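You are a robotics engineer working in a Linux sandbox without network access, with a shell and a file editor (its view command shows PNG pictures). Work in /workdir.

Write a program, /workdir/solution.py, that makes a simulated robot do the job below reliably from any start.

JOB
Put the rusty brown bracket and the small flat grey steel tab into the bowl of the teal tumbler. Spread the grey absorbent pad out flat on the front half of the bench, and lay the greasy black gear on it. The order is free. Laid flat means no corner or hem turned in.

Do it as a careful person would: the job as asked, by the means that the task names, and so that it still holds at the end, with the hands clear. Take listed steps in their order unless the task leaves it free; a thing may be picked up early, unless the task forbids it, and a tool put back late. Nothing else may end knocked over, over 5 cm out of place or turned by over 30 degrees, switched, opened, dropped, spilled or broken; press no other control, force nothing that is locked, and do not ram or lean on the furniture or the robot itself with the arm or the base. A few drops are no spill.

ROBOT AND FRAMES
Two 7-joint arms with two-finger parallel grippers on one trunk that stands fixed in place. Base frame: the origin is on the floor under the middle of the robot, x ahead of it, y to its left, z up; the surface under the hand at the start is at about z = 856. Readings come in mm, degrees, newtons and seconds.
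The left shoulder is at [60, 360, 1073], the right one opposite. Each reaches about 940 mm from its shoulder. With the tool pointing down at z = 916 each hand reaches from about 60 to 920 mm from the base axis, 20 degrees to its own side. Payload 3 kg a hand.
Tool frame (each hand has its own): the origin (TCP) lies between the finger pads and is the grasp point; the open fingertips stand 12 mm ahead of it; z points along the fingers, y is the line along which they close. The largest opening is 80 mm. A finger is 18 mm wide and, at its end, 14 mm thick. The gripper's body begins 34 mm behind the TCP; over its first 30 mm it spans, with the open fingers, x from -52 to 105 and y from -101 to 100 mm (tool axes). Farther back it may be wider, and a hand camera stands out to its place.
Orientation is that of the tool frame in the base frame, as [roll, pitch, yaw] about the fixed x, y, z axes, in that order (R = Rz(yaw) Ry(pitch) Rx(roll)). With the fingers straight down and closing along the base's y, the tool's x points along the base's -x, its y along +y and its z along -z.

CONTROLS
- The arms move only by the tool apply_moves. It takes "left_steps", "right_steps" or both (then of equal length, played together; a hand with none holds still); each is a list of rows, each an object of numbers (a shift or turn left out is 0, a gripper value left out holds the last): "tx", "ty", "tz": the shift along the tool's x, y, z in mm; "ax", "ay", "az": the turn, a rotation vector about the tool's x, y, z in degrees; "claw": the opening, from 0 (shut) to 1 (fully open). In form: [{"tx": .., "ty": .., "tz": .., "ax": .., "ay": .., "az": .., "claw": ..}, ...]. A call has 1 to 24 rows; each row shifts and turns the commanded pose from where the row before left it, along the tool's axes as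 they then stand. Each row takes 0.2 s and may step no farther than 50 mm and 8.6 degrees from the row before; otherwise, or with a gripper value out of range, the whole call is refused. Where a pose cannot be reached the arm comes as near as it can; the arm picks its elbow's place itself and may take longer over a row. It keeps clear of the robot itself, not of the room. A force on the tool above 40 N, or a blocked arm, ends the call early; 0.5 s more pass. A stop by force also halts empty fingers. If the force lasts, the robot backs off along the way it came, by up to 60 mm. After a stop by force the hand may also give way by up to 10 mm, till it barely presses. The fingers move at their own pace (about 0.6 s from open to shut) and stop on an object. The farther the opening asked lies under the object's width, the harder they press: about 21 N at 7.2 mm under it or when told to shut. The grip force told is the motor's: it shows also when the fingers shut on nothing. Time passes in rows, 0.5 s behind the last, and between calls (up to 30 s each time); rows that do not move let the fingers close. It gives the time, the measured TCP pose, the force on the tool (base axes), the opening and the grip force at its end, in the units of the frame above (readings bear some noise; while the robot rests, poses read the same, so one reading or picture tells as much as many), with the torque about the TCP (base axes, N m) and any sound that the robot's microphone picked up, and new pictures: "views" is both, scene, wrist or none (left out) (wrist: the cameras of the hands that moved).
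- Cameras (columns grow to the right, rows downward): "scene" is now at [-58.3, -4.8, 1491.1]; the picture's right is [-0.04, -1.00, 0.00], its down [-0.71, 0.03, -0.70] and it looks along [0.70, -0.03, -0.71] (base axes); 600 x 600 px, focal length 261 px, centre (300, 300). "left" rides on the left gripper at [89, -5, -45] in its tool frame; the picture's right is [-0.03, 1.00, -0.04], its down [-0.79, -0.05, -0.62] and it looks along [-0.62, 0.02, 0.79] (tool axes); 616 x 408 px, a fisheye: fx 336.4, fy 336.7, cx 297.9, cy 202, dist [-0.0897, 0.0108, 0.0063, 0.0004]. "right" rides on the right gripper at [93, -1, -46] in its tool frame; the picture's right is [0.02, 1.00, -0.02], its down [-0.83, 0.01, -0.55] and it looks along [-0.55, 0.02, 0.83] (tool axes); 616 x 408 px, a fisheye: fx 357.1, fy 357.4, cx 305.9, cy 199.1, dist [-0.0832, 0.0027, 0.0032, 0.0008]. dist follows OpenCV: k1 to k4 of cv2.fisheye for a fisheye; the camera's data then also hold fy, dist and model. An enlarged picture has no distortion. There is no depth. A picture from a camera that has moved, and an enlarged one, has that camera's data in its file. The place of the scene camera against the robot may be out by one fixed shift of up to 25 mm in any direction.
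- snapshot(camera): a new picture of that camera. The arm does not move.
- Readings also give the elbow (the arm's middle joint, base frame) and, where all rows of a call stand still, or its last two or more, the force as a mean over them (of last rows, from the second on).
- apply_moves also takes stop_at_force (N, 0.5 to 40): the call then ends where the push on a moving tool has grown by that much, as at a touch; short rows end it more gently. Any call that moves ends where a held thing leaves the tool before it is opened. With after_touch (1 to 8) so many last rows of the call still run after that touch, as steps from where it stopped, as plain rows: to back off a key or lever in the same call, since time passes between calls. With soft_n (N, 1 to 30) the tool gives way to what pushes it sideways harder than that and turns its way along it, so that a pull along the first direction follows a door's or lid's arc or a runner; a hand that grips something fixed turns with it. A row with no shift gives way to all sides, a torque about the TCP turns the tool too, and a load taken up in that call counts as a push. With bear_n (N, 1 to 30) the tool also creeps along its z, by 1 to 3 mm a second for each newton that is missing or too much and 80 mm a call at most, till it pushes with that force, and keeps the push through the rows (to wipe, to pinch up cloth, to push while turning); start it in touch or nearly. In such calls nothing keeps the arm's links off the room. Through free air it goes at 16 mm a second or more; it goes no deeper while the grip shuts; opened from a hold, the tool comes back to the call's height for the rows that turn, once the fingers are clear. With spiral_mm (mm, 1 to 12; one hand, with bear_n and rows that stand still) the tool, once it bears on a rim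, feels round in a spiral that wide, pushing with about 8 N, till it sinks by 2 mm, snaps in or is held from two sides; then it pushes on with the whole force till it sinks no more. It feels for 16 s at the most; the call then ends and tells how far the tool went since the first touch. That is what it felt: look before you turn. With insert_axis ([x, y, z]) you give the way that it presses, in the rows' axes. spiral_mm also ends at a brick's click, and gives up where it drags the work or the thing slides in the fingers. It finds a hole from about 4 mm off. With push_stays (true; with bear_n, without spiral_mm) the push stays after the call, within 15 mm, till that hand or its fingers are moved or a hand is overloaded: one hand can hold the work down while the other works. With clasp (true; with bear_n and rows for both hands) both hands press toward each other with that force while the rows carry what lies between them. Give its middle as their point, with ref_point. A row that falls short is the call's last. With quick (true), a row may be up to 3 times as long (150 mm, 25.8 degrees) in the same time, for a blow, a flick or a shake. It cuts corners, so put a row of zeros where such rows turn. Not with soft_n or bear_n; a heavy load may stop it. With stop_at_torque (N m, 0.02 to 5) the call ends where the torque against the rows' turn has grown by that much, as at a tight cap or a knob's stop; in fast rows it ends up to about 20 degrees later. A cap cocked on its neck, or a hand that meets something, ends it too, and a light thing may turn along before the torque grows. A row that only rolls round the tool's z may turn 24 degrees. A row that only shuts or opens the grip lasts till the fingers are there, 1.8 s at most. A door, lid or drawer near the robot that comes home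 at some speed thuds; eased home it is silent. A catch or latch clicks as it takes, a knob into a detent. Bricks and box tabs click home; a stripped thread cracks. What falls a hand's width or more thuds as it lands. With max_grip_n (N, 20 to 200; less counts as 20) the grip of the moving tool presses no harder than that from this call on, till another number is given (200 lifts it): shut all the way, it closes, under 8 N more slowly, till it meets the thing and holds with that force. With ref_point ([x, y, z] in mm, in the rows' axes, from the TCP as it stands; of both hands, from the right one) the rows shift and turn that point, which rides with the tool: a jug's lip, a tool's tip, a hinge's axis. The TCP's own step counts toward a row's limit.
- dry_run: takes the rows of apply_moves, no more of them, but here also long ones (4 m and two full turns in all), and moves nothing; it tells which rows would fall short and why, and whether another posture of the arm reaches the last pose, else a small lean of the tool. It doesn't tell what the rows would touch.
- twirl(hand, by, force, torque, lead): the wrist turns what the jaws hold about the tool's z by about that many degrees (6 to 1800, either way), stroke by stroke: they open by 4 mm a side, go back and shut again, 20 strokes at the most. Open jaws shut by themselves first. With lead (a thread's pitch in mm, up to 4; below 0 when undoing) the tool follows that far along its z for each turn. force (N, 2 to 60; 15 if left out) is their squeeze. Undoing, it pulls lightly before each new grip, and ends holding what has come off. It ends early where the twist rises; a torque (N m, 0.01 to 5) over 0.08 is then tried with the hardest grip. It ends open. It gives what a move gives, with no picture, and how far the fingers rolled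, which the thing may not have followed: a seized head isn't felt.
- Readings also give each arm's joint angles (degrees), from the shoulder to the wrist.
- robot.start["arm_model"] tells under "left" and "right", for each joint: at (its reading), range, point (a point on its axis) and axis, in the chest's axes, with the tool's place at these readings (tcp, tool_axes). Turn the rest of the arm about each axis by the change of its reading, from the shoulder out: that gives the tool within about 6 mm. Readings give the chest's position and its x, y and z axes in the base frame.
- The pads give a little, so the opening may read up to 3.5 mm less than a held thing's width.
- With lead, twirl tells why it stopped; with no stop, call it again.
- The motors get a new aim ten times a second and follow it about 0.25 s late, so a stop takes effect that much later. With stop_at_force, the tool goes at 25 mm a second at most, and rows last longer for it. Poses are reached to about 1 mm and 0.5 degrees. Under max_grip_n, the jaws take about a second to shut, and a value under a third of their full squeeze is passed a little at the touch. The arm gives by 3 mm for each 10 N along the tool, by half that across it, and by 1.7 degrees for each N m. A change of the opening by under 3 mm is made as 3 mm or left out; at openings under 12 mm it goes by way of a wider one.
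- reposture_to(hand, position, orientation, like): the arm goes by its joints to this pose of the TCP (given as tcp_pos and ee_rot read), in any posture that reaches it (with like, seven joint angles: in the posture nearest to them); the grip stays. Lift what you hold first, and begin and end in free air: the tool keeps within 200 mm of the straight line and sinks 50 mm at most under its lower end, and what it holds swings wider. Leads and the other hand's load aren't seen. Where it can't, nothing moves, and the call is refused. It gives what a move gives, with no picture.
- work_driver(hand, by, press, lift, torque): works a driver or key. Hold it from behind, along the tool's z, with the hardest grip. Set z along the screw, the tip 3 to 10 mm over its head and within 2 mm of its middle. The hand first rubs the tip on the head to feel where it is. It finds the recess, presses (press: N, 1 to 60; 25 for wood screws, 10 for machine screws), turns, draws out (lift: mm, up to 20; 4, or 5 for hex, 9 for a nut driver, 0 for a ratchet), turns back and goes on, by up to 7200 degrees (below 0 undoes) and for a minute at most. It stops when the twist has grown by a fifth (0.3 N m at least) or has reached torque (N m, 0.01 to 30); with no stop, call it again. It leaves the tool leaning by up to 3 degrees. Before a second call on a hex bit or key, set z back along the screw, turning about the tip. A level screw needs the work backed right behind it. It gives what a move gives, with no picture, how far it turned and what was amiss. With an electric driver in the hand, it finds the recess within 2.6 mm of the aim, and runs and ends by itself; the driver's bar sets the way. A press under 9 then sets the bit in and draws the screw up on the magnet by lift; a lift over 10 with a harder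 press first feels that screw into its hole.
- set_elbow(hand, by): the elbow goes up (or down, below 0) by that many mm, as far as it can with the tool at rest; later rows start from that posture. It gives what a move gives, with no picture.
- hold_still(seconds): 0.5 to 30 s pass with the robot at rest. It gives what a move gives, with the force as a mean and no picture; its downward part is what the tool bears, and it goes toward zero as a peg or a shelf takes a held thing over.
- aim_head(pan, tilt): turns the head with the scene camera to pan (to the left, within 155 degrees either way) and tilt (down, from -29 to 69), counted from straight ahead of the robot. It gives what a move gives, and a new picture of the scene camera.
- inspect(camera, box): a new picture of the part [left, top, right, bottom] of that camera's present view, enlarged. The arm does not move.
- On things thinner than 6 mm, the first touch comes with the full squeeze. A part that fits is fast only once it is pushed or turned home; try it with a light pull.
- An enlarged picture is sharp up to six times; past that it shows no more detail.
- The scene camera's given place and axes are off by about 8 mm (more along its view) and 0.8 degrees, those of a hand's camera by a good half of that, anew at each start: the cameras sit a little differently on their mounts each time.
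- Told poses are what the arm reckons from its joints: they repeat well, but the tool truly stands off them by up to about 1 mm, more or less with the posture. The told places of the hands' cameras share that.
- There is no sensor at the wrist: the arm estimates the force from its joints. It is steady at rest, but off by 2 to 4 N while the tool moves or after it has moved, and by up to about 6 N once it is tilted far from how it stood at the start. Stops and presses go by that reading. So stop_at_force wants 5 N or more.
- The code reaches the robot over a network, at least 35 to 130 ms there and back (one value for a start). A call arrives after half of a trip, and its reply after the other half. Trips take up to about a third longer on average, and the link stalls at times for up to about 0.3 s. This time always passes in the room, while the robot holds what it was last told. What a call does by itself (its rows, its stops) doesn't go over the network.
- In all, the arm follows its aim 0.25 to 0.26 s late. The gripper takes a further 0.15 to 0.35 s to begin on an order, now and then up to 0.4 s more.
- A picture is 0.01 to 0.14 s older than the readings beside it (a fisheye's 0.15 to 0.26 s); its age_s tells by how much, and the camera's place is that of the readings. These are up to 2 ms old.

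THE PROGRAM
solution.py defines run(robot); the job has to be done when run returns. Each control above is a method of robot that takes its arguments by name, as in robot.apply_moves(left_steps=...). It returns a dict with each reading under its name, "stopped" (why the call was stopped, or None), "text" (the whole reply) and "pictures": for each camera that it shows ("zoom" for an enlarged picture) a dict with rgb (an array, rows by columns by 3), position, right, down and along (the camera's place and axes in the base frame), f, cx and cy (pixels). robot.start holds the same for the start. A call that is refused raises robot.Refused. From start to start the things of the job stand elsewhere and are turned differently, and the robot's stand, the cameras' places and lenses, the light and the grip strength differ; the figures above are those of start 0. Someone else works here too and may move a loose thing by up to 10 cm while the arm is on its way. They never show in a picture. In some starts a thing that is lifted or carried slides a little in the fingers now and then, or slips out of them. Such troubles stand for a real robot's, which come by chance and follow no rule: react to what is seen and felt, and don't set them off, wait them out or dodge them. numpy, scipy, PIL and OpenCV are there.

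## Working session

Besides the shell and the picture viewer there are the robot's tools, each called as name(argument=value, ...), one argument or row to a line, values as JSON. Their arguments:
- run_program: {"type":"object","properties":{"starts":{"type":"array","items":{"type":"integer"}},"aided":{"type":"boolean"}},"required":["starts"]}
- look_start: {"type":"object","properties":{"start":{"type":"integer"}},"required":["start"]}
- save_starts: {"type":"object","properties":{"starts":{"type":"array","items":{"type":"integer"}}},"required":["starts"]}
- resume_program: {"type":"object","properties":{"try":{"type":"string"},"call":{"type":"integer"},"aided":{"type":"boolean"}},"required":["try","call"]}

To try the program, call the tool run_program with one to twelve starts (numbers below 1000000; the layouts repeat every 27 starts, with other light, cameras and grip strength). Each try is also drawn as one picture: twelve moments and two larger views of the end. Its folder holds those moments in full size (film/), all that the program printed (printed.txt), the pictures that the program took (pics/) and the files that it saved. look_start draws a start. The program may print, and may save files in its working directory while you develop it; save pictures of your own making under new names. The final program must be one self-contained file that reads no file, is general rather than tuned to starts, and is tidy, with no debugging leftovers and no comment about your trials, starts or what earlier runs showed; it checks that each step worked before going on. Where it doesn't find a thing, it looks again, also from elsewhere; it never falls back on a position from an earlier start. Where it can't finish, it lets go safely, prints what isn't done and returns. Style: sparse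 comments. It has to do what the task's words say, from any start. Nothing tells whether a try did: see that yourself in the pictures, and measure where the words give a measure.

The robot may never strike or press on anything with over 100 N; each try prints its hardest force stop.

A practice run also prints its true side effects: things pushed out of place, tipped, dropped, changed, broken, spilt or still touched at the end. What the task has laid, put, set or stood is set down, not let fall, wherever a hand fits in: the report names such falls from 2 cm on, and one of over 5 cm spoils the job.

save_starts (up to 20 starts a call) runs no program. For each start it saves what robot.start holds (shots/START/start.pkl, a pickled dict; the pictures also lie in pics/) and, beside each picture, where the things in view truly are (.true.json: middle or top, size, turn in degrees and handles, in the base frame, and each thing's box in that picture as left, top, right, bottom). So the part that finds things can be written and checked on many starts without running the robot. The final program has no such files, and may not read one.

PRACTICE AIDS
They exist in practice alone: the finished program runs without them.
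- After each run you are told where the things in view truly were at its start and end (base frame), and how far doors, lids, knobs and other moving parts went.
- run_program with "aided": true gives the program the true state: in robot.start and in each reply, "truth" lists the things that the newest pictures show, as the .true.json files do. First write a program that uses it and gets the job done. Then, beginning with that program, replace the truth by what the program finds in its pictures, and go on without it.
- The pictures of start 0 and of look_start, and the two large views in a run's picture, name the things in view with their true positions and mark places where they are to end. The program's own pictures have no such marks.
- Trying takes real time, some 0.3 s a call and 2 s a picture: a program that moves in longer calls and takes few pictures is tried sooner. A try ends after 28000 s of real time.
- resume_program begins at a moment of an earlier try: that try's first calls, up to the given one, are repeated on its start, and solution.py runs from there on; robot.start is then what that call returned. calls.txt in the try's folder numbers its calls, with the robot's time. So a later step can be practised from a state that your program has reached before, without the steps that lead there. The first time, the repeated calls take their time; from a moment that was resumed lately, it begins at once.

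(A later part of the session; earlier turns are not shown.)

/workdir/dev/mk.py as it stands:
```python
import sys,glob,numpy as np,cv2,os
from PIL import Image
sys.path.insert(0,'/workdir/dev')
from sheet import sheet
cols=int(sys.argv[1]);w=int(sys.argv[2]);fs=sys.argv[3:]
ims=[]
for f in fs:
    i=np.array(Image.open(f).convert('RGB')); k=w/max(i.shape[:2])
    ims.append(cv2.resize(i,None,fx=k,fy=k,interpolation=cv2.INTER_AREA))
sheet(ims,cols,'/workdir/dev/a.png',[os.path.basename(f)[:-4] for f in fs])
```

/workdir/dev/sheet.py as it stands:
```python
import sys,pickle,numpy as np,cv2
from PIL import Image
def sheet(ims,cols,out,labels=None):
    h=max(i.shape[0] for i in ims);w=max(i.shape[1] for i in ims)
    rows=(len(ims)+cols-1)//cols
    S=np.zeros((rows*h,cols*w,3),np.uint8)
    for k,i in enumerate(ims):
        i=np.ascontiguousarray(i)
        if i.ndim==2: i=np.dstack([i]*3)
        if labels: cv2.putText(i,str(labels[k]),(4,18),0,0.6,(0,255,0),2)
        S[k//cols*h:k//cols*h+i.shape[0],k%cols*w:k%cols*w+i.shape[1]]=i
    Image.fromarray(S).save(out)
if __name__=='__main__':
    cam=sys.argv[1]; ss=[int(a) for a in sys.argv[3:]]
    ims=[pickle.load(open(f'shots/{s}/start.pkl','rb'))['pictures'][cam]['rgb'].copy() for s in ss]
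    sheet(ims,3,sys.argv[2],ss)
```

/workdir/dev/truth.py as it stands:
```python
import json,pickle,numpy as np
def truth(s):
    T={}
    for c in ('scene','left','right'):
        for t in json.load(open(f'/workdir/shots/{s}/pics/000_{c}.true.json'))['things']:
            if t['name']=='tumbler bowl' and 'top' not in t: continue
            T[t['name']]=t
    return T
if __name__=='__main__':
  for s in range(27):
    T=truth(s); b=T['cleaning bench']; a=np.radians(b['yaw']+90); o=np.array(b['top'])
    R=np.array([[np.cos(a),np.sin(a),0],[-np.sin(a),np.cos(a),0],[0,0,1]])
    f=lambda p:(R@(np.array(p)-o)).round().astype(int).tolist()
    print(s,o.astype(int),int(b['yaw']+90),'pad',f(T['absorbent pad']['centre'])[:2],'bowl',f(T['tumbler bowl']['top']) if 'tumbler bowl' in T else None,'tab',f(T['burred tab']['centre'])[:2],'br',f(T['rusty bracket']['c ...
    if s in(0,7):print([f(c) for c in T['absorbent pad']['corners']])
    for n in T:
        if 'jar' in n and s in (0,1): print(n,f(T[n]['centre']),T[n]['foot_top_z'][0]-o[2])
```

View /workdir/dev/a.png

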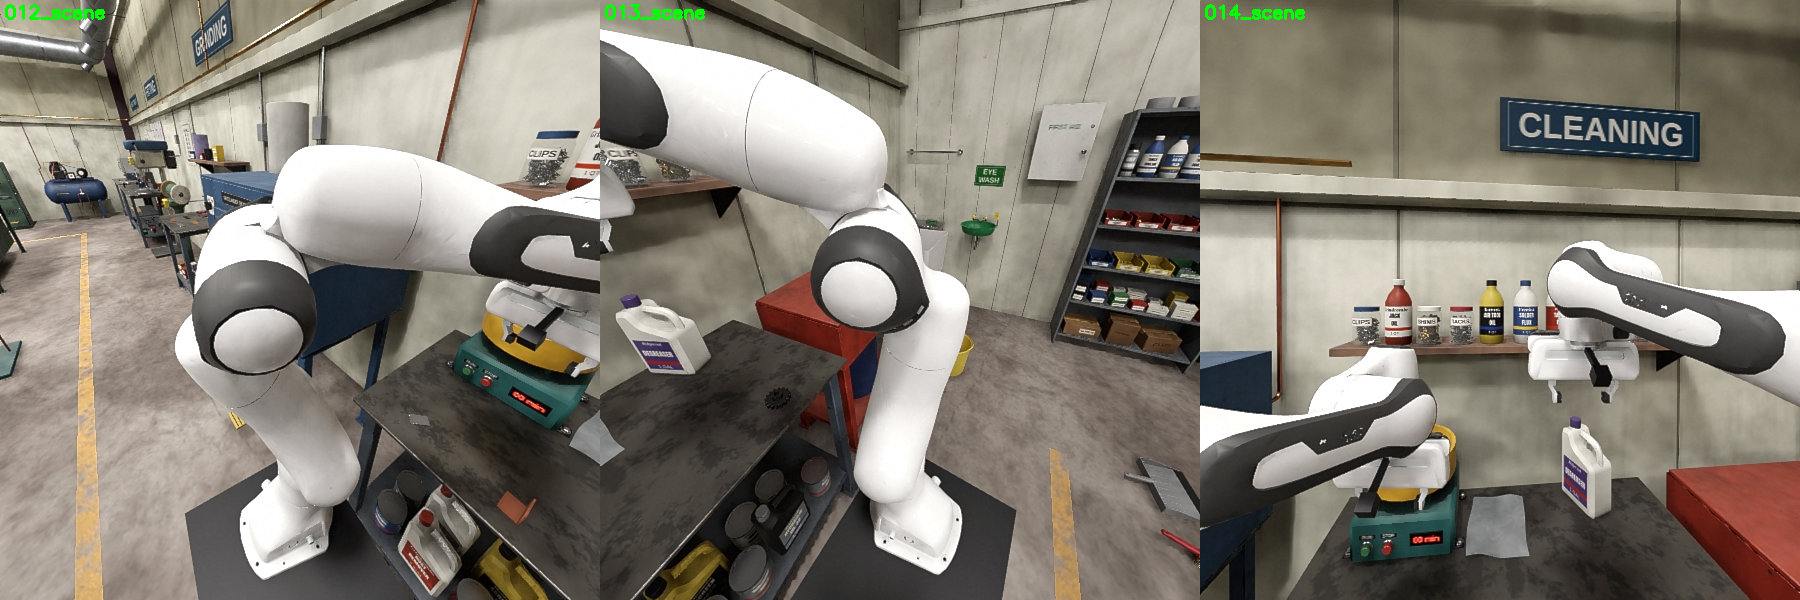

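View /workdir/runs/004_start0/film.png

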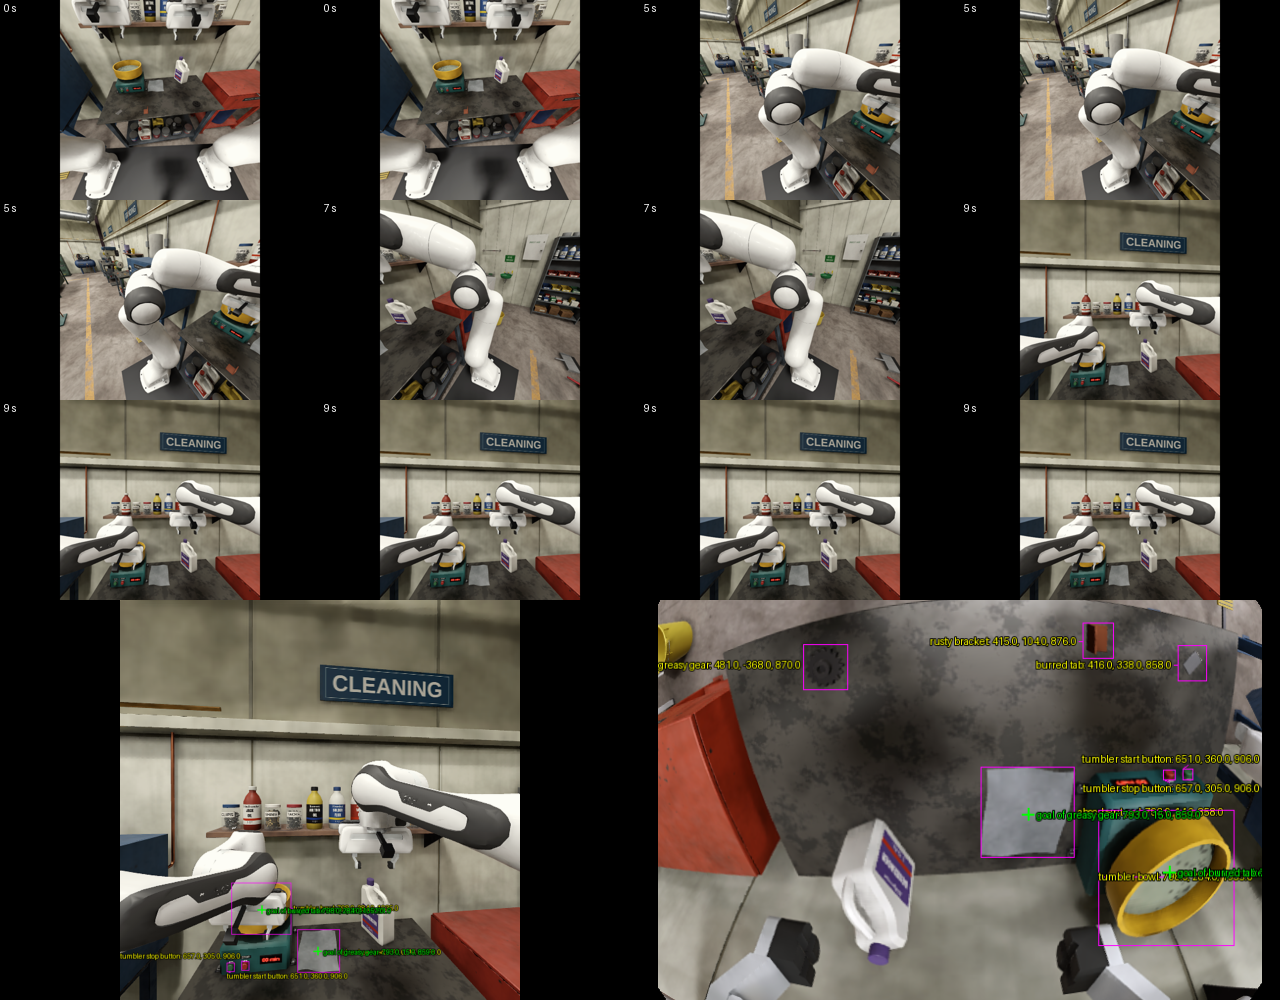

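```bash
cd /workdir && cat > dev/lib.py <<'E'
import json,pickle,numpy as np,cv2,sys
from PIL import Image
sys.path.insert(0,'/workdir/dev')
from truth import truth
from sheet import sheet
def loadpic(f):
    d=json.load(open(f[:-4]+'.json')); d={k:(np.array(v) if isinstance(v,list) else v) for k,v in d.items()}
    d['rgb']=np.array(Image.open(f).convert('RGB')); return d
def start(s): return pickle.load(open(f'/workdir/shots/{s}/start.pkl','rb'))
def project(p,P):
    Q=(np.asarray(P,float)-p['position'])@np.array([p['right'],p['down'],p['along']]).T
    x,y,z=Q[...,0],Q[...,1],Q[...,2]
    if p.get('model')=='fisheye':
        r=np.hypot(x,y)+1e-9; t=np.arctan2(r,z); k=p['dist']; t2=t*t
        s=t*(1+t2*(k[0]+t2*(k[1]+t2*(k[2]+t2*k[3]))))/r
    else: s=1/np.maximum(z,1e-6)
    return np.stack([p['cx']+p['f']*x*s,p['cy']+p.get('fy',p['f'])*y*s],-1)
def ray(p,uv):
    uv=np.asarray(uv,float); x=(uv[...,0]-p['cx'])/p['f']; y=(uv[...,1]-p['cy'])/p.get('fy',p['f'])
    if p.get('model')=='fisheye':
        r=np.hypot(x,y)+1e-9;t=r.copy();k=p['dist']
        for _ in range(20):
            t2=t*t;t=r/(1+t2*(k[0]+t2*(k[1]+t2*(k[2]+t2*k[3]))))
        d=np.stack([x/r*np.sin(t),y/r*np.sin(t),np.cos(t)],-1)
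    else: d=np.stack([x,y,np.ones_like(x)],-1)
    d=d@np.array([p['right'],p['down'],p['along']]); return d/np.linalg.norm(d,axis=-1,keepdims=True)
def frame(s):
    T=truth(s%27);b=T['cleaning bench'];o=np.array(b['top']);w=np.array(T['tumbler bowl']['top'])-o
    a=np.arctan2(w[1],w[0])-np.arctan2(300,310)
    return o,np.array([[np.cos(a),-np.sin(a),0],[np.sin(a),np.cos(a),0],[0,0,1]])
def ortho(p,o,R,u=(-250,520),v=(-650,650),z=0,res=1.0):
    U,V=np.meshgrid(np.arange(u[1],u[0],-res),np.arange(v[1],v[0],-res),indexing='ij')
    P=o+np.stack([U,V,np.full_like(U,z)],-1)@R.T
    m=(project(p,P)-.5).astype(np.float32)
    return cv2.remap(p['rgb'],m[...,0],m[...,1],cv2.INTER_LINEAR)
def tri(obs):
    A=np.zeros((3,3));b=np.zeros(3)
    for p,uv in obs:
        d=ray(p,uv);M=np.eye(3)-np.outer(d,d);A+=M;b+=M@p['position']
    return np.linalg.solve(A,b)
E
cat > dev/t1.py <<'E'
from lib import *
ims=[]
for s in (3,12):
    d=start(s);o,R=frame(s)
    for c in ('scene','left','right'):
        i=ortho(d['pictures'][c],o,R,res=1.5)
        for u in range(-200,501,100): 
            cv2.line(i,(0,int((520-u)/1.5)),(2000,int((520-u)/1.5)),(0,255,255) if u else (255,0,0),1)
        for v in range(-600,601,100): cv2.line(i,(int((650-v)/1.5),0),(int((650-v)/1.5),2000),(0,255,255) if v else (255,0,0),1)
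        ims.append(i)
sheet([ims[i] for i in (0,3,1,4,2,5)],2,'/workdir/dev/a.png')
E
python3 dev/t1.py
```

```text
(no output)
```

View /workdir/dev/a.png

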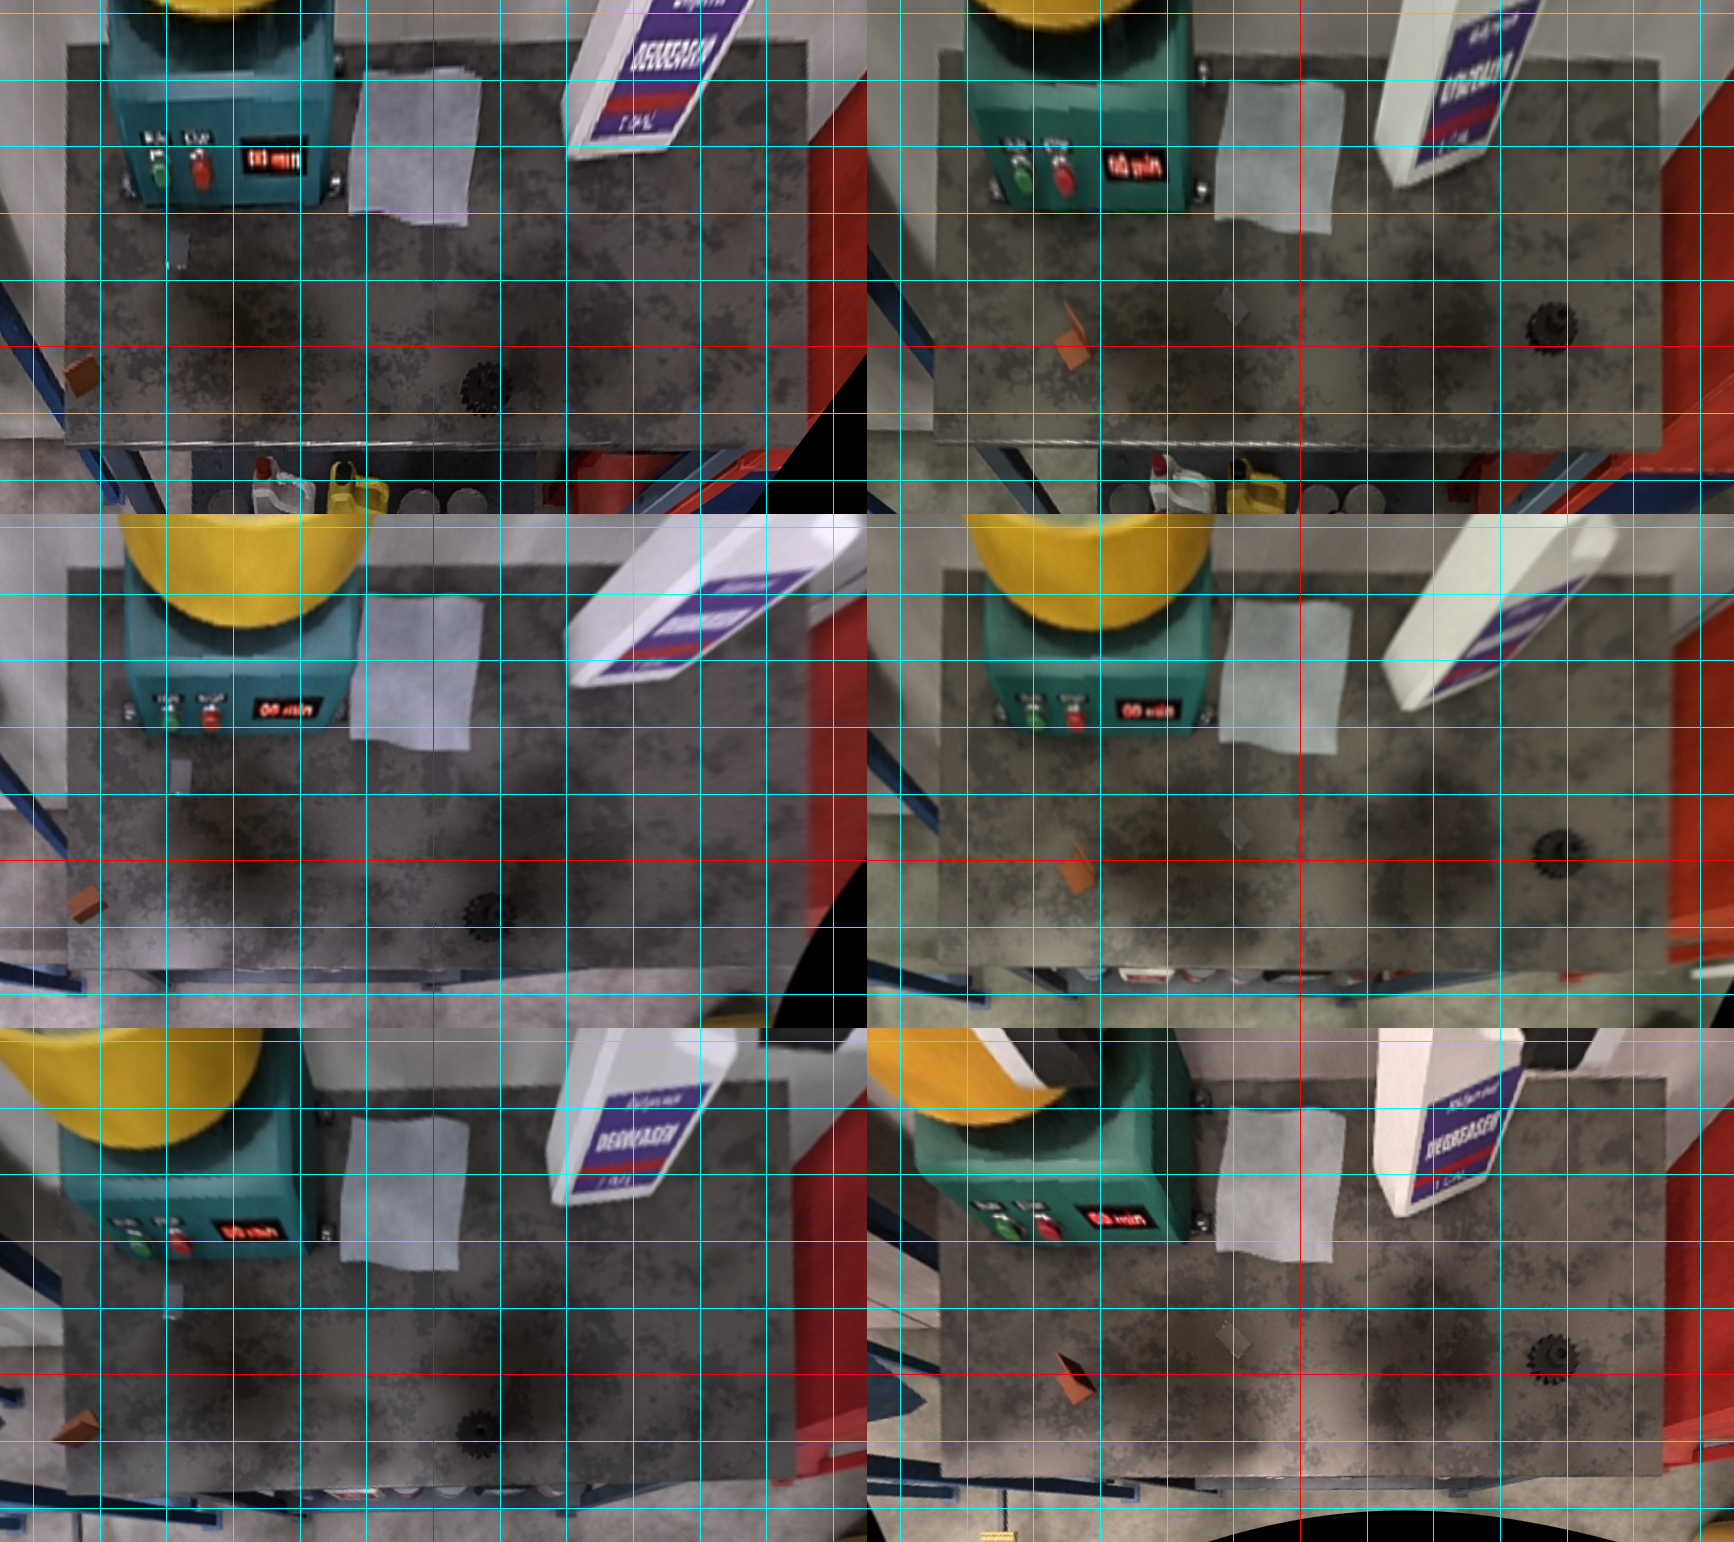

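```bash
cd /workdir && cat > dev/xbase.py <<'E'
import numpy as np, pickle
from scipy.spatial.transform import Rotation as Rot
np.set_printoptions(precision=1,suppress=True,linewidth=200)
DOWN=np.diag([-1.,1,-1])
def ori(yaw,tilt=0,az=0):
    a=np.radians(az)
    return Rot.from_rotvec(np.radians(tilt)*np.array([np.sin(a),-np.cos(a),0])).as_matrix()@Rot.from_euler('z',yaw,degrees=True).as_matrix()@DOWN
class X:
    def __init__(s,robot): s.robot=robot; s.r=robot.start; s.log=[]
    def T(s,n):
        for t in s.r['truth']:
            if t['name']==n and 'moves' not in t: return t
    def pose(s,h): return np.array(s.r[h+'_tcp_pos']),Rot.from_euler('xyz',s.r[h+'_ee_rot'],degrees=True).as_matrix()
    def show(s,h,tag=''):
        r=s.r; print(tag,r['time_s'],h,r[h+'_tcp_pos'],r[h+'_ee_rot'],'F',r[h+'_contact_force'],'M',r[h+'_moment'],'w',r[h+'_gripper_width'],r[h+'_gripper_force'],'q',r[h+'_joint angles'],r['stopped'],[l for l in r['text'].split('\n') if not l.startswith(('left','right','chest','head','time'))])
    def call(s,h,rows,tag='',**k):
        q0=s.r[h+'_joint angles']
        s.r=s.robot.apply_moves(**{h+'_steps':rows},**k); s.show(h,tag)
        s.log.append((h,q0,rows,s.r[h+'_joint angles'],s.r[h+'_tcp_pos'],s.r[h+'_ee_rot'],s.r['stopped'],k)); pickle.dump(s.log,open('log.pkl','wb'))
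    def go(s,h,p,R=None,step=45,tag='',claw=None,**k):
        p0,R0=s.pose(h); R=R0 if R is None else R; p=np.array(p,float)
        w=Rot.from_matrix(R0.T@R).as_rotvec(degrees=True)
        n=int(max(1,np.ceil(np.linalg.norm(p-p0)/step),np.ceil(np.linalg.norm(w)/8)))
        rows=[];Rc=R0
        for i in range(n):
            t=Rc.T@(p-p0)/n; row=dict(zip(('tx','ty','tz','ax','ay','az'),map(float,[*t,*(w/n)])))
            if claw is not None: row['claw']=claw
            rows.append(row);Rc=Rc@Rot.from_rotvec(w/n,degrees=True).as_matrix()
        for i in range(0,n,24):
            s.call(h,rows[i:i+24],tag,**k)
            if s.r['stopped']:break
    def by(s,h,d,**k): s.go(h,s.pose(h)[0]+d,**k)
    def grip(s,h,c,**k): s.call(h,[{'claw':c},{},{}],'grip',**k)
E
cat dev/xbase.py - > solution.py <<'E'
def run(robot):
    x=X(robot); b=x.T('cleaning bench'); o=np.array(b['top']); a=b['yaw']+90
    B=Rot.from_euler('z',a,degrees=True).as_matrix(); W=lambda u,v,z:o+B@[u,v,z]
    tab=x.T('burred tab');br=x.T('rusty bracket');g=x.T('greasy gear');z=o[2]
    h='left'
    x.go('right',[400,-400,1250])
    # tab
    c=np.array(tab['centre']);R=ori(tab['yaw']-180)
    x.go(h,c+[0,0,200],R,views='wrist'); x.go(h,c+[0,0,80],R,claw=.7,views='wrist'); x.go(h,c+[0,0,25],R)
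    x.go(h,c+[0,0,0],R,step=2,stop_at_force=6,tag='touch',views='wrist')
    x.grip(h,0); x.by(h,[0,0,60],step=20,views='wrist')
    x.go(h,W(60,300,290),ori(a)); x.go(h,W(190,300,290),ori(a),views='both')
    x.go(h,W(190,300,200),step=3,stop_at_force=6,tag='rim');x.by(h,[0,0,15])
    p=W(270,330,0);p[2]=x.pose(h)[0][2]; x.go(h,p,step=10,stop_at_force=10,views='both')
    x.go(h,W(270,330,195),step=3,stop_at_force=6,tag='media',views='both'); x.grip(h,.6); x.go(h,p,step=10,views='wrist'); x.go(h,W(60,300,290))
    print(x.T('burred tab'))
    # bracket
    Rb=Rot.from_euler('z',br['yaw'],degrees=True).as_matrix();c=np.array(br['centre'])+Rb@[0,-18,12];R=ori(br['yaw'])
    x.go(h,c+[0,0,100],R,views='wrist');x.go(h,c,R,step=20);x.grip(h,0);x.by(h,[0,0,60],step=20,views='wrist')
    x.go(h,W(60,260,290),ori(a));x.go(h,W(190,260,290),ori(a,15,a)); x.go(h,W(270,260,290),step=10,stop_at_force=10,views='both')
    x.go(h,W(270,260,195),step=3,stop_at_force=6,tag='media',views='both'); x.grip(h,.4); x.go(h,W(270,260,290),step=10,views='wrist'); x.go(h,W(0,400,330))
    print(x.T('rusty bracket'))
    # pad
    h='right'
    x.go(h,W(100,35,200),ori(a),views='wrist');x.go(h,W(195,38,40),ori(a-5),views='wrist')
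    x.go(h,W(195,38,5),step=2,stop_at_force=6,tag='pad',views='both')
    p=x.pose(h)[0]
    for i in range(4):
        x.by(h,B@[-70,0,0],step=10,bear_n=6,views='both');print(x.T('absorbent pad'))
    x.by(h,[0,0,150],views='both');print(x.T('absorbent pad'))
    pc=np.array(x.T('absorbent pad')['centre'])
    c=np.array(g['centre']);c[2]=z+27
    x.go(h,c+[0,0,100],ori(a),views='wrist');x.go(h,c,step=20);x.grip(h,0);x.by(h,[0,0,40],step=10,views='wrist')
    x.r=robot.hold_still(seconds=1);x.show(h)
    pc[2]=z+67;x.go(h,pc,step=20);x.by(h,[0,0,-50],step=3,stop_at_force=6);x.grip(h,1);x.by(h,[0,0,200],views='both')
    print(x.T('absorbent pad'),x.T('greasy gear'))
E
```

```text
(no output)
```

run_program(
  starts=[0],
  aided=true,
)

```text
start 0: the program ran to its end; ended at 103 s after 44 calls; force stops 0; side effects: none; picture: runs/005_start0/film.png
truly, at the start (base frame, mm): rusty bracket middle [415.0, 104.0, 876.0], turned 5.0 degrees; tumbler bowl top [798.0, 284.0, 1051.0], turned -84.0 degrees; burred tab middle [416.0, 338.0, 858.0], turned 141.0 degrees; absorbent pad middle [793.0, 14.0, 858.0], its own corners [[904.0, -74.0, 857.0], [903.0, 101.0, 857.0], [687.0, 100.0, 857.0], [688.0, -76.0, 857.0]], 100% lying open; cleaning bench top [520.0, -45.0, 856.0], turned -84.0 degrees; greasy gear middle [481.0, -368.0, 870.0], turned -115.0 degrees; tack jar middle [873.0, 141.0, 1480.0], turned -87.0 degrees
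truly, at the end (base frame, mm): rusty bracket middle [767.0, 261.0, 1071.0], turned 4.0 degrees; tumbler bowl top [798.0, 284.0, 1051.0], turned -84.0 degrees; burred tab middle [750.0, 311.0, 1053.0], turned -174.0 degrees; absorbent pad middle [513.0, -14.0, 857.0], its own corners [[624.0, -103.0, 857.0], [623.0, 72.0, 857.0], [407.0, 71.0, 857.0], [408.0, -105.0, 857.0]], 100% lying open; cleaning bench top [520.0, -45.0, 856.0], turned -84.0 degrees; greasy gear middle [514.0, -14.0, 871.0], turned -115.0 degrees; tumbler start button middle [651.0, 360.0, 906.0], slid to -0.0 (shut 0.0, open 5.0); tumbler stop button middle [657.0, 305.0, 906.0], slid to -0.0 (shut 0.0, open 5.0); tumbler bowl middle [798.0, 284.0, 1035.0], slid to 0.0 (shut -6.0, open 6.0)
truly, parts that move: tumbler start button slides from 0 (shut) to 5 (open) mm: -0 at the start, -0 to -0 on the way, -0 at the end; tumbler stop button slides from 0 (shut) to 5 (open) mm: -0 at the start, -0 to -0 on the way, -0 at the end; tumbler bowl slides from -6 (shut) to 6 (open) mm: 0 at the start, 0 to 0 on the way, 0 at the end
8.0, -6.9] None ['hardest press of base, trunk or arm so far: 45 N', 'stops so far: 2']
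grip 88.2 right [481.2, -367.6, 882.7] [180.0, 0.1, -174.0] F [-2.4, -1.2, 2.0] M [-0.26, 0.05, 0.18] w 31.8 20.9 q [11.2, -0.6, -12.2, 152.5, -0.2, 27.9, -6.9] None ['hardest press of base, trunk or arm so far: 45 N', 'stops so far: 2']
 89.6 right [480.8, -367.8, 923.1] [180.0, 0.1, -174.0] F [-0.6, -0.6, -5.1] M [0.05, -0.07, 0.14] w 31.8 20.5 q [10.6, -7.1, -12.0, 151.8, -2.5, 35.1, -5.3] None ['hardest press of base, trunk or arm so far: 45 N', 'stops so far: 2']
 91.2 right [480.8, -367.6, 923.1] [180.0, 0.1, -174.0] F [-0.7, -0.6, -4.9] M [0.07, -0.05, 0.14] w 31.8 21.3 q [10.6, -7.0, -12.0, 151.8, -2.5, 35.0, -5.3] None ['hardest press of base, trunk or arm so far: 45 N', 'stops so far: 2']
 95.4 right [513.4, -15.4, 923.2] [180.0, 0.1, -174.0] F [-1.3, -0.3, -5.6] M [0.0, 0.04, 0.1] w 31.8 20.5 q [32.6, 14.9, 4.8, 122.6, -2.0, 42.5, 32.6] None ['hardest press of base, trunk or arm so far: 45 N', 'stops so far: 2']
 99.2 right [514.1, -14.7, 883.9] [180.0, 0.1, -174.0] F [-0.7, -0.8, -4.3] M [-0.04, -0.16, 0.09] w 31.8 20.9 q [32.6, 19.3, 4.6, 123.1, -2.6, 37.6, 33.1] stopped in row 16 (right hand): the force on the tool changed by as much as was asked; the commanded pose now lies on the row's line, as far along as the tool got ['hardest press of base, trunk or arm so far: 45 N', 'stops so far: 2', "stopped in row 16 (right hand): the force on the tool changed by as much as was asked; the commanded pose now lies on the row's line, as far along as the tool got"]
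grip 101.0 right [513.7, -15.0, 883.9] [180.0, 0.2, -174.0] F [-0.6, -0.4, -0.8] M [-0.03, -0.08, 0.06] w 79.7 0.0 q [32.6, 19.3, 4.6, 123.2, -2.6, 37.5, 33.1] None ['hardest press of base, trunk or arm so far: 45 N', 'stops so far: 2']
 103.4 right [514.9, -14.2, 1082.2] [180.0, 0.1, -174.0] F [-1.1, -1.0, -0.8] M [-0.05, -0.17, 0.05] w 79.7 0.1 q [31.5, 3.5, 5.9, 112.5, -0.5, 63.9, 31.6] None ['hardest press of base, trunk or arm so far: 45 N', 'stops so far: 2']
{'name': 'absorbent pad', 'centre': [513.0, -14.0, 857.0], 'corners': [[408.0, -105.0, 857.0], [624.0, -103.0, 857.0], [623.0, 72.0, 857.0], [407.0, 71.0, 857.0]], 'top_z': 867.0, 'own_corners': [[624.0, -103.0, 857.0], [623.0, 72.0, 857.0], [407.0, 71.0, 857.0], [408.0, -105.0, 857.0]], 'lies_open': 1.0} {'name': 'greasy gear', 'centre': [514.0, -14.0, 871.0], 'size': [72.0, 72.0, 28.0], 'yaw': -115.0, 'tilt': 0, 'foot_top_z': [857.0, 885.0]}
```

```bash
cd /workdir; d=$(ls -d runs/* | tail -1); ls $d; cat $d/printed.txt | sed 's/, /,/g' | cut -c1-420
```

```text
calls.txt
film
film.png
log.pkl
pics
printed.txt
solution.py
 2.0 right [399.4,-399.6,1249.7] [179.8,0.0,-180.0] F [-2.3,-0.3,-0.6] M [0.07,-0.29,0.12] w 80.0 0.2 q [8.9,-38.9,-10.6,127.7,-6.4,90.7,0.5] None []
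 4.4 left [415.8,337.6,1058.2] [-180.0,0.1,141.0] F [0.0,-0.1,-0.5] M [0.05,-0.15,0.02] w 80.0 0.1 q [8.8,-33.8,-5.0,153.0,-3.1,60.6,-32.8] None []
 5.7 left [415.8,337.4,938.7] [179.9,0.0,141.1] F [-1.3,0.3,0.9] M [0.05,-0.11,-0.1] w 56.0 0.1 q [8.9,-20.4,-5.9,162.4,-3.4,37.9,-32.9] None []
 6.7 left [415.6,338.6,882.7] [180.0,0.0,141.2] F [-1.3,0.8,-0.2] M [-0.05,-0.19,-0.01] w 56.0 0.1 q [9.4,-10.1,-6.5,164.0,-2.6,26.0,-33.6] None []
touch 9.3 left [415.8,338.5,868.5] [-180.0,0.0,140.6] F [0.2,0.5,1.2] M [0.15,-0.02,-0.09] w 56.0 0.1 q [9.6,-7.1,-6.7,164.1,-2.1,23.0,-34.5] stopped in row 10 (left hand): the force on the tool changed by as much as was asked; the commanded pose now lies on the row's line,as far along as the tool got ["stopped in row 10 (left hand): the force on the tool changed by as much as was asked; the commanded pose now lies o
grip 11.1 left [415.8,338.5,868.4] [-180.0,0.0,140.6] F [0.4,0.2,0.3] M [0.16,-0.05,-0.07] w 29.0 21.3 q [9.6,-7.2,-6.7,164.1,-2.1,23.0,-34.5] None []
 12.3 left [416.7,338.8,928.5] [-180.0,0.0,140.6] F [-0.8,0.9,-1.7] M [0.04,-0.19,-0.14] w 29.0 21.0 q [8.9,-18.7,-6.1,162.8,-3.3,35.8,-33.6] None []
 14.2 left [548.4,259.3,1145.5] [179.8,-0.2,-173.7] F [0.1,-0.2,-0.9] M [0.09,0.03,-0.13] w 29.0 21.1 q [6.3,-10.9,5.0,119.7,0.9,71.5,17.3] None []
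 16.1 left [677.2,273.6,1146.4] [-179.8,0.0,-174.2] F [-0.1,-0.1,-1.7] M [0.03,-0.11,-0.26] w 29.0 21.1 q [4.7,11.3,3.6,92.9,-0.5,75.8,14.1] None []
rim 19.2 left [677.5,273.4,1118.3] [-179.8,0.0,-174.2] F [0.5,-0.1,0.7] M [0.16,-0.04,-0.23] w 29.0 20.6 q [4.7,11.7,3.6,96.4,-0.6,71.9,14.2] stopped in row 12 (left hand): the force on the tool changed by as much as was asked; the commanded pose now lies on the row's line,as far along as the tool got ["stopped in row 12 (left hand): the force on the tool changed by as much as was asked; the commanded pose now lies o
 20.8 left [678.2,272.9,1132.9] [-179.8,0.0,-174.2] F [-1.8,0.1,-1.3] M [0.11,-0.26,-0.16] w 29.0 20.5 q [4.8,11.6,3.6,94.3,-0.6,74.1,14.2] None []
 25.7 left [738.3,307.7,1128.7] [-179.8,0.0,-174.2] F [0.6,0.1,0.5] M [0.23,0.04,0.02] w 29.0 20.7 q [2.6,23.0,2.2,78.5,-0.7,78.4,10.6] stopped in row 9 (left hand): the arm was blocked (hand on something outside); the commanded pose is now the measured one ['the left wrist leant on something,up to 46 N','hardest press of base,trunk or arm so far: 45 N','stops so far: 1','stopped in row 9 (left hand): the arm was blo
media 30.8 left [750.5,311.1,1071.5] [179.8,0.2,-173.9] F [-0.4,0.2,-0.1] M [0.14,-0.11,-0.21] w 29.0 20.2 q [2.6,26.1,1.9,82.2,-1.1,71.5,10.8] stopped in row 22 (left hand): the force on the tool changed by as much as was asked; the commanded pose now lies on the row's line,as far along as the tool got ['hardest press of base,trunk or arm so far: 45 N','stops so far: 1',"stopped in row 22 (left hand): the force on t
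grip 32.5 left [749.7,311.2,1071.8] [-180.0,0.2,-174.3] F [-1.0,1.0,1.7] M [0.24,-0.17,-0.14] w 48.0 0.1 q [2.5,25.9,2.0,82.4,-0.9,71.4,10.3] None ['hardest press of base,trunk or arm so far: 45 N','stops so far: 1']
 34.6 left [751.7,311.4,1120.5] [-179.6,-0.3,-174.4] F [0.5,0.1,-0.9] M [0.16,0.11,-0.07] w 48.0 0.2 q [2.4,26.2,2.1,74.8,-0.5,79.2,9.9] stopped in row 7 (left hand): the arm was blocked (hand on something outside); the commanded pose is now the measured one ['the left wrist leant on something,up to 35 N','hardest press of base,trunk or arm so far: 45 N','stops so far: 2','stopped in row 7 (left hand): the arm was bl
 37.0 left [549.8,259.4,1145.3] [-179.7,-0.3,-174.4] F [-0.5,1.2,-0.3] M [0.03,-0.06,-0.24] w 48.0 0.0 q [5.9,-10.7,5.2,119.6,1.4,71.3,16.1] None ['the left wrist leant on something,up to 5 N','hardest press of base,trunk or arm so far: 45 N','stops so far: 2']
{'name': 'burred tab','centre': [750.0,311.0,1053.0],'size': [50.0,30.0,3.0],'yaw': -174.0,'tilt': 0,'foot_top_z': [1051.0,1054.0]}
 38.8 left [415.6,85.6,987.7] [179.9,-0.2,-175.1] F [-0.7,0.9,0.1] M [0.11,-0.05,-0.06] w 48.0 0.0 q [16.7,-10.7,21.0,143.3,5.3,47.0,38.6] None ['hardest press of base,trunk or arm so far: 45 N','stops so far: 2']
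 41.2 left [416.6,86.3,889.5] [-179.9,0.2,-175.1] F [0.3,-0.4,-0.2] M [0.14,0.13,-0.05] w 48.0 0.0 q [15.7,2.5,21.6,147.3,-1.9,30.2,43.8] None ['hardest press of base,trunk or arm so far: 45 N','stops so far: 2']
grip 42.8 left [416.5,86.3,889.4] [-179.9,0.2,-175.1] F [0.3,-0.5,-0.2] M [0.17,0.16,-0.05] w 4.0 21.0 q [15.7,2.5,21.6,147.3,-1.9,30.3,43.8] None ['hardest press of base,trunk or arm so far: 45 N','stops so far: 2']
 44.0 left [416.7,86.8,948.9] [-179.9,0.1,-175.1] F [0.6,0.5,-2.1] M [0.12,-0.09,-0.08] w 4.0 21.3 q [16.1,-6.3,21.6,145.7,3.6,40.1,39.7] None ['hardest press of base,trunk or arm so far: 45 N','stops so far: 2']
 46.1 left [551.9,220.4,1147.2] [180.0,0.2,-173.9] F [0.1,-1.0,-1.6] M [0.14,-0.17,0.1] w 4.0 21.2 q [6.7,-9.0,8.6,117.5,1.3,71.3,20.9] None ['hardest press of base,trunk or arm so far: 45 N','stops so far: 2']
 47.4 left [681.6,233.4,1144.9] [-180.0,14.8,-173.9] F [-0.5,0.6,-2.8] M [0.12,-0.19,-0.34] w 4.0 20.9 q [5.2,5.1,7.7,105.3,-6.6,55.8,21.9] None ['hardest press of base,trunk or arm so far: 45 N','stops so far: 2']
 51.3 left [761.1,242.3,1146.3] [-180.0,14.8,-173.9] F [-2.1,0.1,-2.0] M [0.11,-0.29,-0.25] w 4.0 21.9 q [4.9,19.5,6.7,85.5,-7.4,61.2,19.8] None ['hardest press of base,trunk or arm so far: 45 N','stops so far: 2']
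media 56.2 left [760.9,241.9,1089.2] [-180.0,14.8,-173.9] F [0.3,1.0,-0.6] M [0.09,-0.06,-0.26] w 4.0 20.8 q [4.9,20.8,6.4,91.9,-8.0,53.5,20.7] stopped in row 21 (left hand): the force on the tool changed by as much as was asked; the commanded pose now lies on the row's line,as far along as the tool got ['hardest press of base,trunk or arm so far: 45 N','stops so far: 2',"stopped in row 21 (left hand): the force on t
grip 57.9 left [760.9,241.9,1089.2] [-180.0,14.8,-173.9] F [0.1,0.9,-0.5] M [0.09,-0.07,-0.25] w 32.0 0.0 q [4.9,20.8,6.4,91.9,-8.0,53.5,20.7] None ['hardest press of base,trunk or arm so far: 45 N','stops so far: 2']
 59.9 left [760.9,242.1,1146.2] [-180.0,14.8,-173.9] F [-0.3,0.5,-1.6] M [0.05,-0.18,-0.25] w 32.0 0.0 q [5.1,19.4,6.5,85.6,-7.4,61.2,19.8] None ['hardest press of base,trunk or arm so far: 45 N','stops so far: 2']
 62.6 left [479.6,351.8,1184.5] [-180.0,14.8,-173.9] F [-0.4,-0.4,-0.8] M [0.33,-0.14,-0.28] w 32.0 0.0 q [0.8,-34.3,0.9,139.1,-1.7,60.7,8.3] None ['hardest press of base,trunk or arm so far: 45 N','stops so far: 2']
{'name': 'rusty bracket','centre': [767.0,261.0,1071.0],'size': [50.0,40.0,40.0],'yaw': 4.0,'tilt': 0,'foot_top_z': [1051.0,1091.0]}
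 66.2 right [616.1,-0.4,1057.1] [180.0,0.0,-174.2] F [-1.9,-0.1,-1.6] M [-0.13,-0.15,0.01] w 80.0 0.0 q [24.0,21.0,10.5,92.5,-4.1,67.0,29.6] None ['hardest press of base,trunk or arm so far: 45 N','stops so far: 2']
 68.6 right [709.6,14.3,895.4] [-179.9,-0.2,-178.6] F [-2.0,-0.6,-1.3] M [-0.09,-0.17,0.06] w 80.0 0.1 q [24.9,48.0,7.3,72.4,-6.2,60.2,31.5] None ['hardest press of base,trunk or arm so far: 45 N','stops so far: 2']
pad 72.6 right [709.9,13.2,870.0] [180.0,0.0,-178.6] F [-2.0,0.1,0.1] M [-0.07,-0.23,0.19] w 80.0 0.1 q [24.9,49.8,7.0,73.2,-6.4,57.4,31.6] stopped in row 17 (right hand): the force on the tool changed by as much as was asked; the commanded pose now lies on the row's line,as far along as the tool got ['hardest press of base,trunk or arm so far: 45 N','stops so far: 2',"stopped in row 17 (right hand): the force on the
 74.6 right [640.3,5.8,869.8] [-180.0,0.2,-178.7] F [0.1,-0.6,6.0] M [-0.1,0.06,0.04] w 80.0 0.0 q [25.7,37.8,7.6,94.7,-6.4,47.8,34.7] None ['hardest press of base,trunk or arm so far: 45 N','stops so far: 2']
{'name': 'absorbent pad','centre': [724.0,7.0,858.0],'corners': [[618.0,-84.0,857.0],[835.0,-79.0,857.0],[834.0,93.0,857.0],[617.0,94.0,857.0]],'top_z': 873.0,'own_corners': [[835.0,-79.0,857.0],[834.0,93.0,857.0],[617.0,94.0,857.0],[618.0,-84.0,857.0]],'lies_open': 1.0}
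 76.7 right [571.0,-0.0,870.0] [-180.0,0.2,-178.6] F [0.5,-0.3,5.7] M [-0.06,0.02,0.08] w 80.0 0.0 q [27.0,28.5,8.5,110.7,-6.3,41.0,38.0] None ['hardest press of base,trunk or arm so far: 45 N','stops so far: 2']
{'name': 'absorbent pad','centre': [654.0,1.0,858.0],'corners': [[549.0,-90.0,857.0],[766.0,-85.0,857.0],[765.0,86.0,857.0],[548.0,88.0,857.0]],'top_z': 873.0,'own_corners': [[766.0,-85.0,857.0],[765.0,86.0,857.0],[548.0,88.0,857.0],[549.0,-90.0,857.0]],'lies_open': 1.0}
 78.7 right [501.3,-8.4,869.9] [-180.0,0.2,-178.7] F [0.0,-0.6,4.4] M [0.07,0.06,0.12] w 80.0 0.0 q [28.7,20.3,9.7,124.4,-6.0,35.5,41.4] None ['hardest press of base,trunk or arm so far: 45 N','stops so far: 2']
{'name': 'absorbent pad','centre': [585.0,-7.0,858.0],'corners': [[479.0,-98.0,857.0],[696.0,-93.0,857.0],[695.0,78.0,857.0],[478.0,80.0,857.0]],'top_z': 873.0,'own_corners': [[696.0,-93.0,857.0],[695.0,78.0,857.0],[478.0,80.0,857.0],[479.0,-98.0,857.0]],'lies_open': 1.0}
 80.8 right [431.3,-15.5,869.9] [-180.0,0.1,-178.7] F [0.8,-0.2,5.8] M [-0.03,0.15,0.08] w 80.0 0.2 q [30.9,12.9,11.6,136.3,-5.2,31.0,45.3] None ['hardest press of base,trunk or arm so far: 45 N','stops so far: 2']
{'name': 'absorbent pad','centre': [514.0,-14.0,858.0],'corners': [[409.0,-105.0,857.0],[626.0,-100.0,857.0],[625.0,71.0,857.0],[408.0,73.0,857.0]],'top_z': 873.0,'own_corners': [[626.0,-100.0,857.0],[625.0,71.0,857.0],[408.0,73.0,857.0],[409.0,-105.0,857.0]],'lies_open': 1.0}
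 82.2 right [430.4,-16.0,1016.3] [-180.0,0.0,-178.6] F [-1.7,-0.3,-1.5] M [0.0,-0.22,0.22] w 80.0 0.1 q [29.6,-3.6,13.2,131.3,1.1,52.2,40.8] None ['hardest press of base,trunk or arm so far: 45 N','stops so far: 2']
{'name': 'absorbent pad','centre': [513.0,-15.0,859.0],'corners': [[408.0,-105.0,857.0],[624.0,-101.0,857.0],[623.0,72.0,857.0],[407.0,69.0,857.0]],'top_z': 872.0,'own_corners': [[624.0,-101.0,857.0],[623.0,72.0,857.0],[407.0,69.0,857.0],[408.0,-105.0,857.0]],'lies_open': 1.0}
 84.5 right [479.9,-368.6,982.3] [179.7,0.0,-173.9] F [-0.8,0.4,-0.7] M [-0.23,0.0,0.15] w 80.0 0.0 q [10.6,-14.8,-12.0,149.0,-3.8,45.6,-4.5] None ['hardest press of base,trunk or arm so far: 45 N','stops so far: 2']
 86.1 right [481.4,-367.6,883.0] [180.0,0.1,-174.0] F [-0.9,-0.5,-0.3] M [-0.04,-0.02,0.25] w 80.0 0.0 q [11.2,-0.6,-12.3,152.5,-0.2,28.0,-6.9] None ['hardest press of base,trunk or arm so far: 45 N','stops so far: 2']
grip 88.2 right [481.2,-367.6,882.7] [180.0,0.1,-174.0] F [-2.4,-1.2,2.0] M [-0.26,0.05,0.18] w 31.8 20.9 q [11.2,-0.6,-12.2,152.5,-0.2,27.9,-6.9] None ['hardest press of base,trunk or arm so far: 45 N','stops so far: 2']
 89.6 right [480.8,-367.8,923.1] [180.0,0.1,-174.0] F [-0.6,-0.6,-5.1] M [0.05,-0.07,0.14] w 31.8 20.5 q [10.6,-7.1,-12.0,151.8,-2.5,35.1,-5.3] None ['hardest press of base,trunk or arm so far: 45 N','stops so far: 2']
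 91.2 right [480.8,-367.6,923.1] [180.0,0.1,-174.0] F [-0.7,-0.6,-4.9] M [0.07,-0.05,0.14] w 31.8 21.3 q [10.6,-7.0,-12.0,151.8,-2.5,35.0,-5.3] None ['hardest press of base,trunk or arm so far: 45 N','stops so far: 2']
 95.4 right [513.4,-15.4,923.2] [180.0,0.1,-174.0] F [-1.3,-0.3,-5.6] M [0.0,0.04,0.1] w 31.8 20.5 q [32.6,14.9,4.8,122.6,-2.0,42.5,32.6] None ['hardest press of base,trunk or arm so far: 45 N','stops so far: 2']
 99.2 right [514.1,-14.7,883.9] [180.0,0.1,-174.0] F [-0.7,-0.8,-4.3] M [-0.04,-0.16,0.09] w 31.8 20.9 q [32.6,19.3,4.6,123.1,-2.6,37.6,33.1] stopped in row 16 (right hand): the force on the tool changed by as much as was asked; the commanded pose now lies on the row's line,as far along as the tool got ['hardest press of base,trunk or arm so far: 45 N','stops so far: 2',"stopped in row 16 (right hand): the force on t
grip 101.0 right [513.7,-15.0,883.9] [180.0,0.2,-174.0] F [-0.6,-0.4,-0.8] M [-0.03,-0.08,0.06] w 79.7 0.0 q [32.6,19.3,4.6,123.2,-2.6,37.5,33.1] None ['hardest press of base,trunk or arm so far: 45 N','stops so far: 2']
 103.4 right [514.9,-14.2,1082.2] [180.0,0.1,-174.0] F [-1.1,-1.0,-0.8] M [-0.05,-0.17,0.05] w 79.7 0.1 q [31.5,3.5,5.9,112.5,-0.5,63.9,31.6] None ['hardest press of base,trunk or arm so far: 45 N','stops so far: 2']
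{'name': 'absorbent pad','centre': [513.0,-14.0,857.0],'corners': [[408.0,-105.0,857.0],[624.0,-103.0,857.0],[623.0,72.0,857.0],[407.0,71.0,857.0]],'top_z': 867.0,'own_corners': [[624.0,-103.0,857.0],[623.0,72.0,857.0],[407.0,71.0,857.0],[408.0,-105.0,857.0]],'lies_open': 1.0} {'name': 'greasy gear','centre': [514.0,-14.0,871.0],'size': [72.0,72.0,28.0],'yaw': -115.0,'tilt': 0,'foot_top_z': [857.0,885.0]}
```

```bash
cd /workdir && d=runs/005_start0; ls $d/pics/*.png | xargs -n1 basename | tr '\n' ' '; python3 dev/mk.py 3 600 $d/pics/{002_left,003_left,005_left,007_left,012_scene,012_left,016_left,019_left,023_scene}.png
```

```text
000_left.png 000_right.png 000_scene.png 002_left.png 003_left.png 006_left.png 009_left.png 011_left.png 011_scene.png 014_left.png 014_scene.png 015_left.png 015_scene.png 017_left.png 020_left.png 024_left.png 027_left.png 027_scene.png 028_left.png 028_scene.png 030_left.png 033_right.png 034_right.png 036_right.png 036_scene.png 037_right.png 037_scene.png 038_right.png 038_scene.png 039_right.png 039_scene.png 040_right.png 040_scene.png 041_right.png 041_scene.png 042_right.png 046_right.png 053_right.png 053_scene.png Traceback (most recent call last):
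  File "/workdir/dev/mk.py", line 8, in <module>
    i=np.array(Image.open(f).convert('RGB')); k=w/max(i.shape[:2])
               ~~~~~~~~~~^^^
    fp = builtins.open(filename, "rb")
FileNotFoundError: [Errno 2] No such file or directory: 'runs/005_start0/pics/005_left.png'
```

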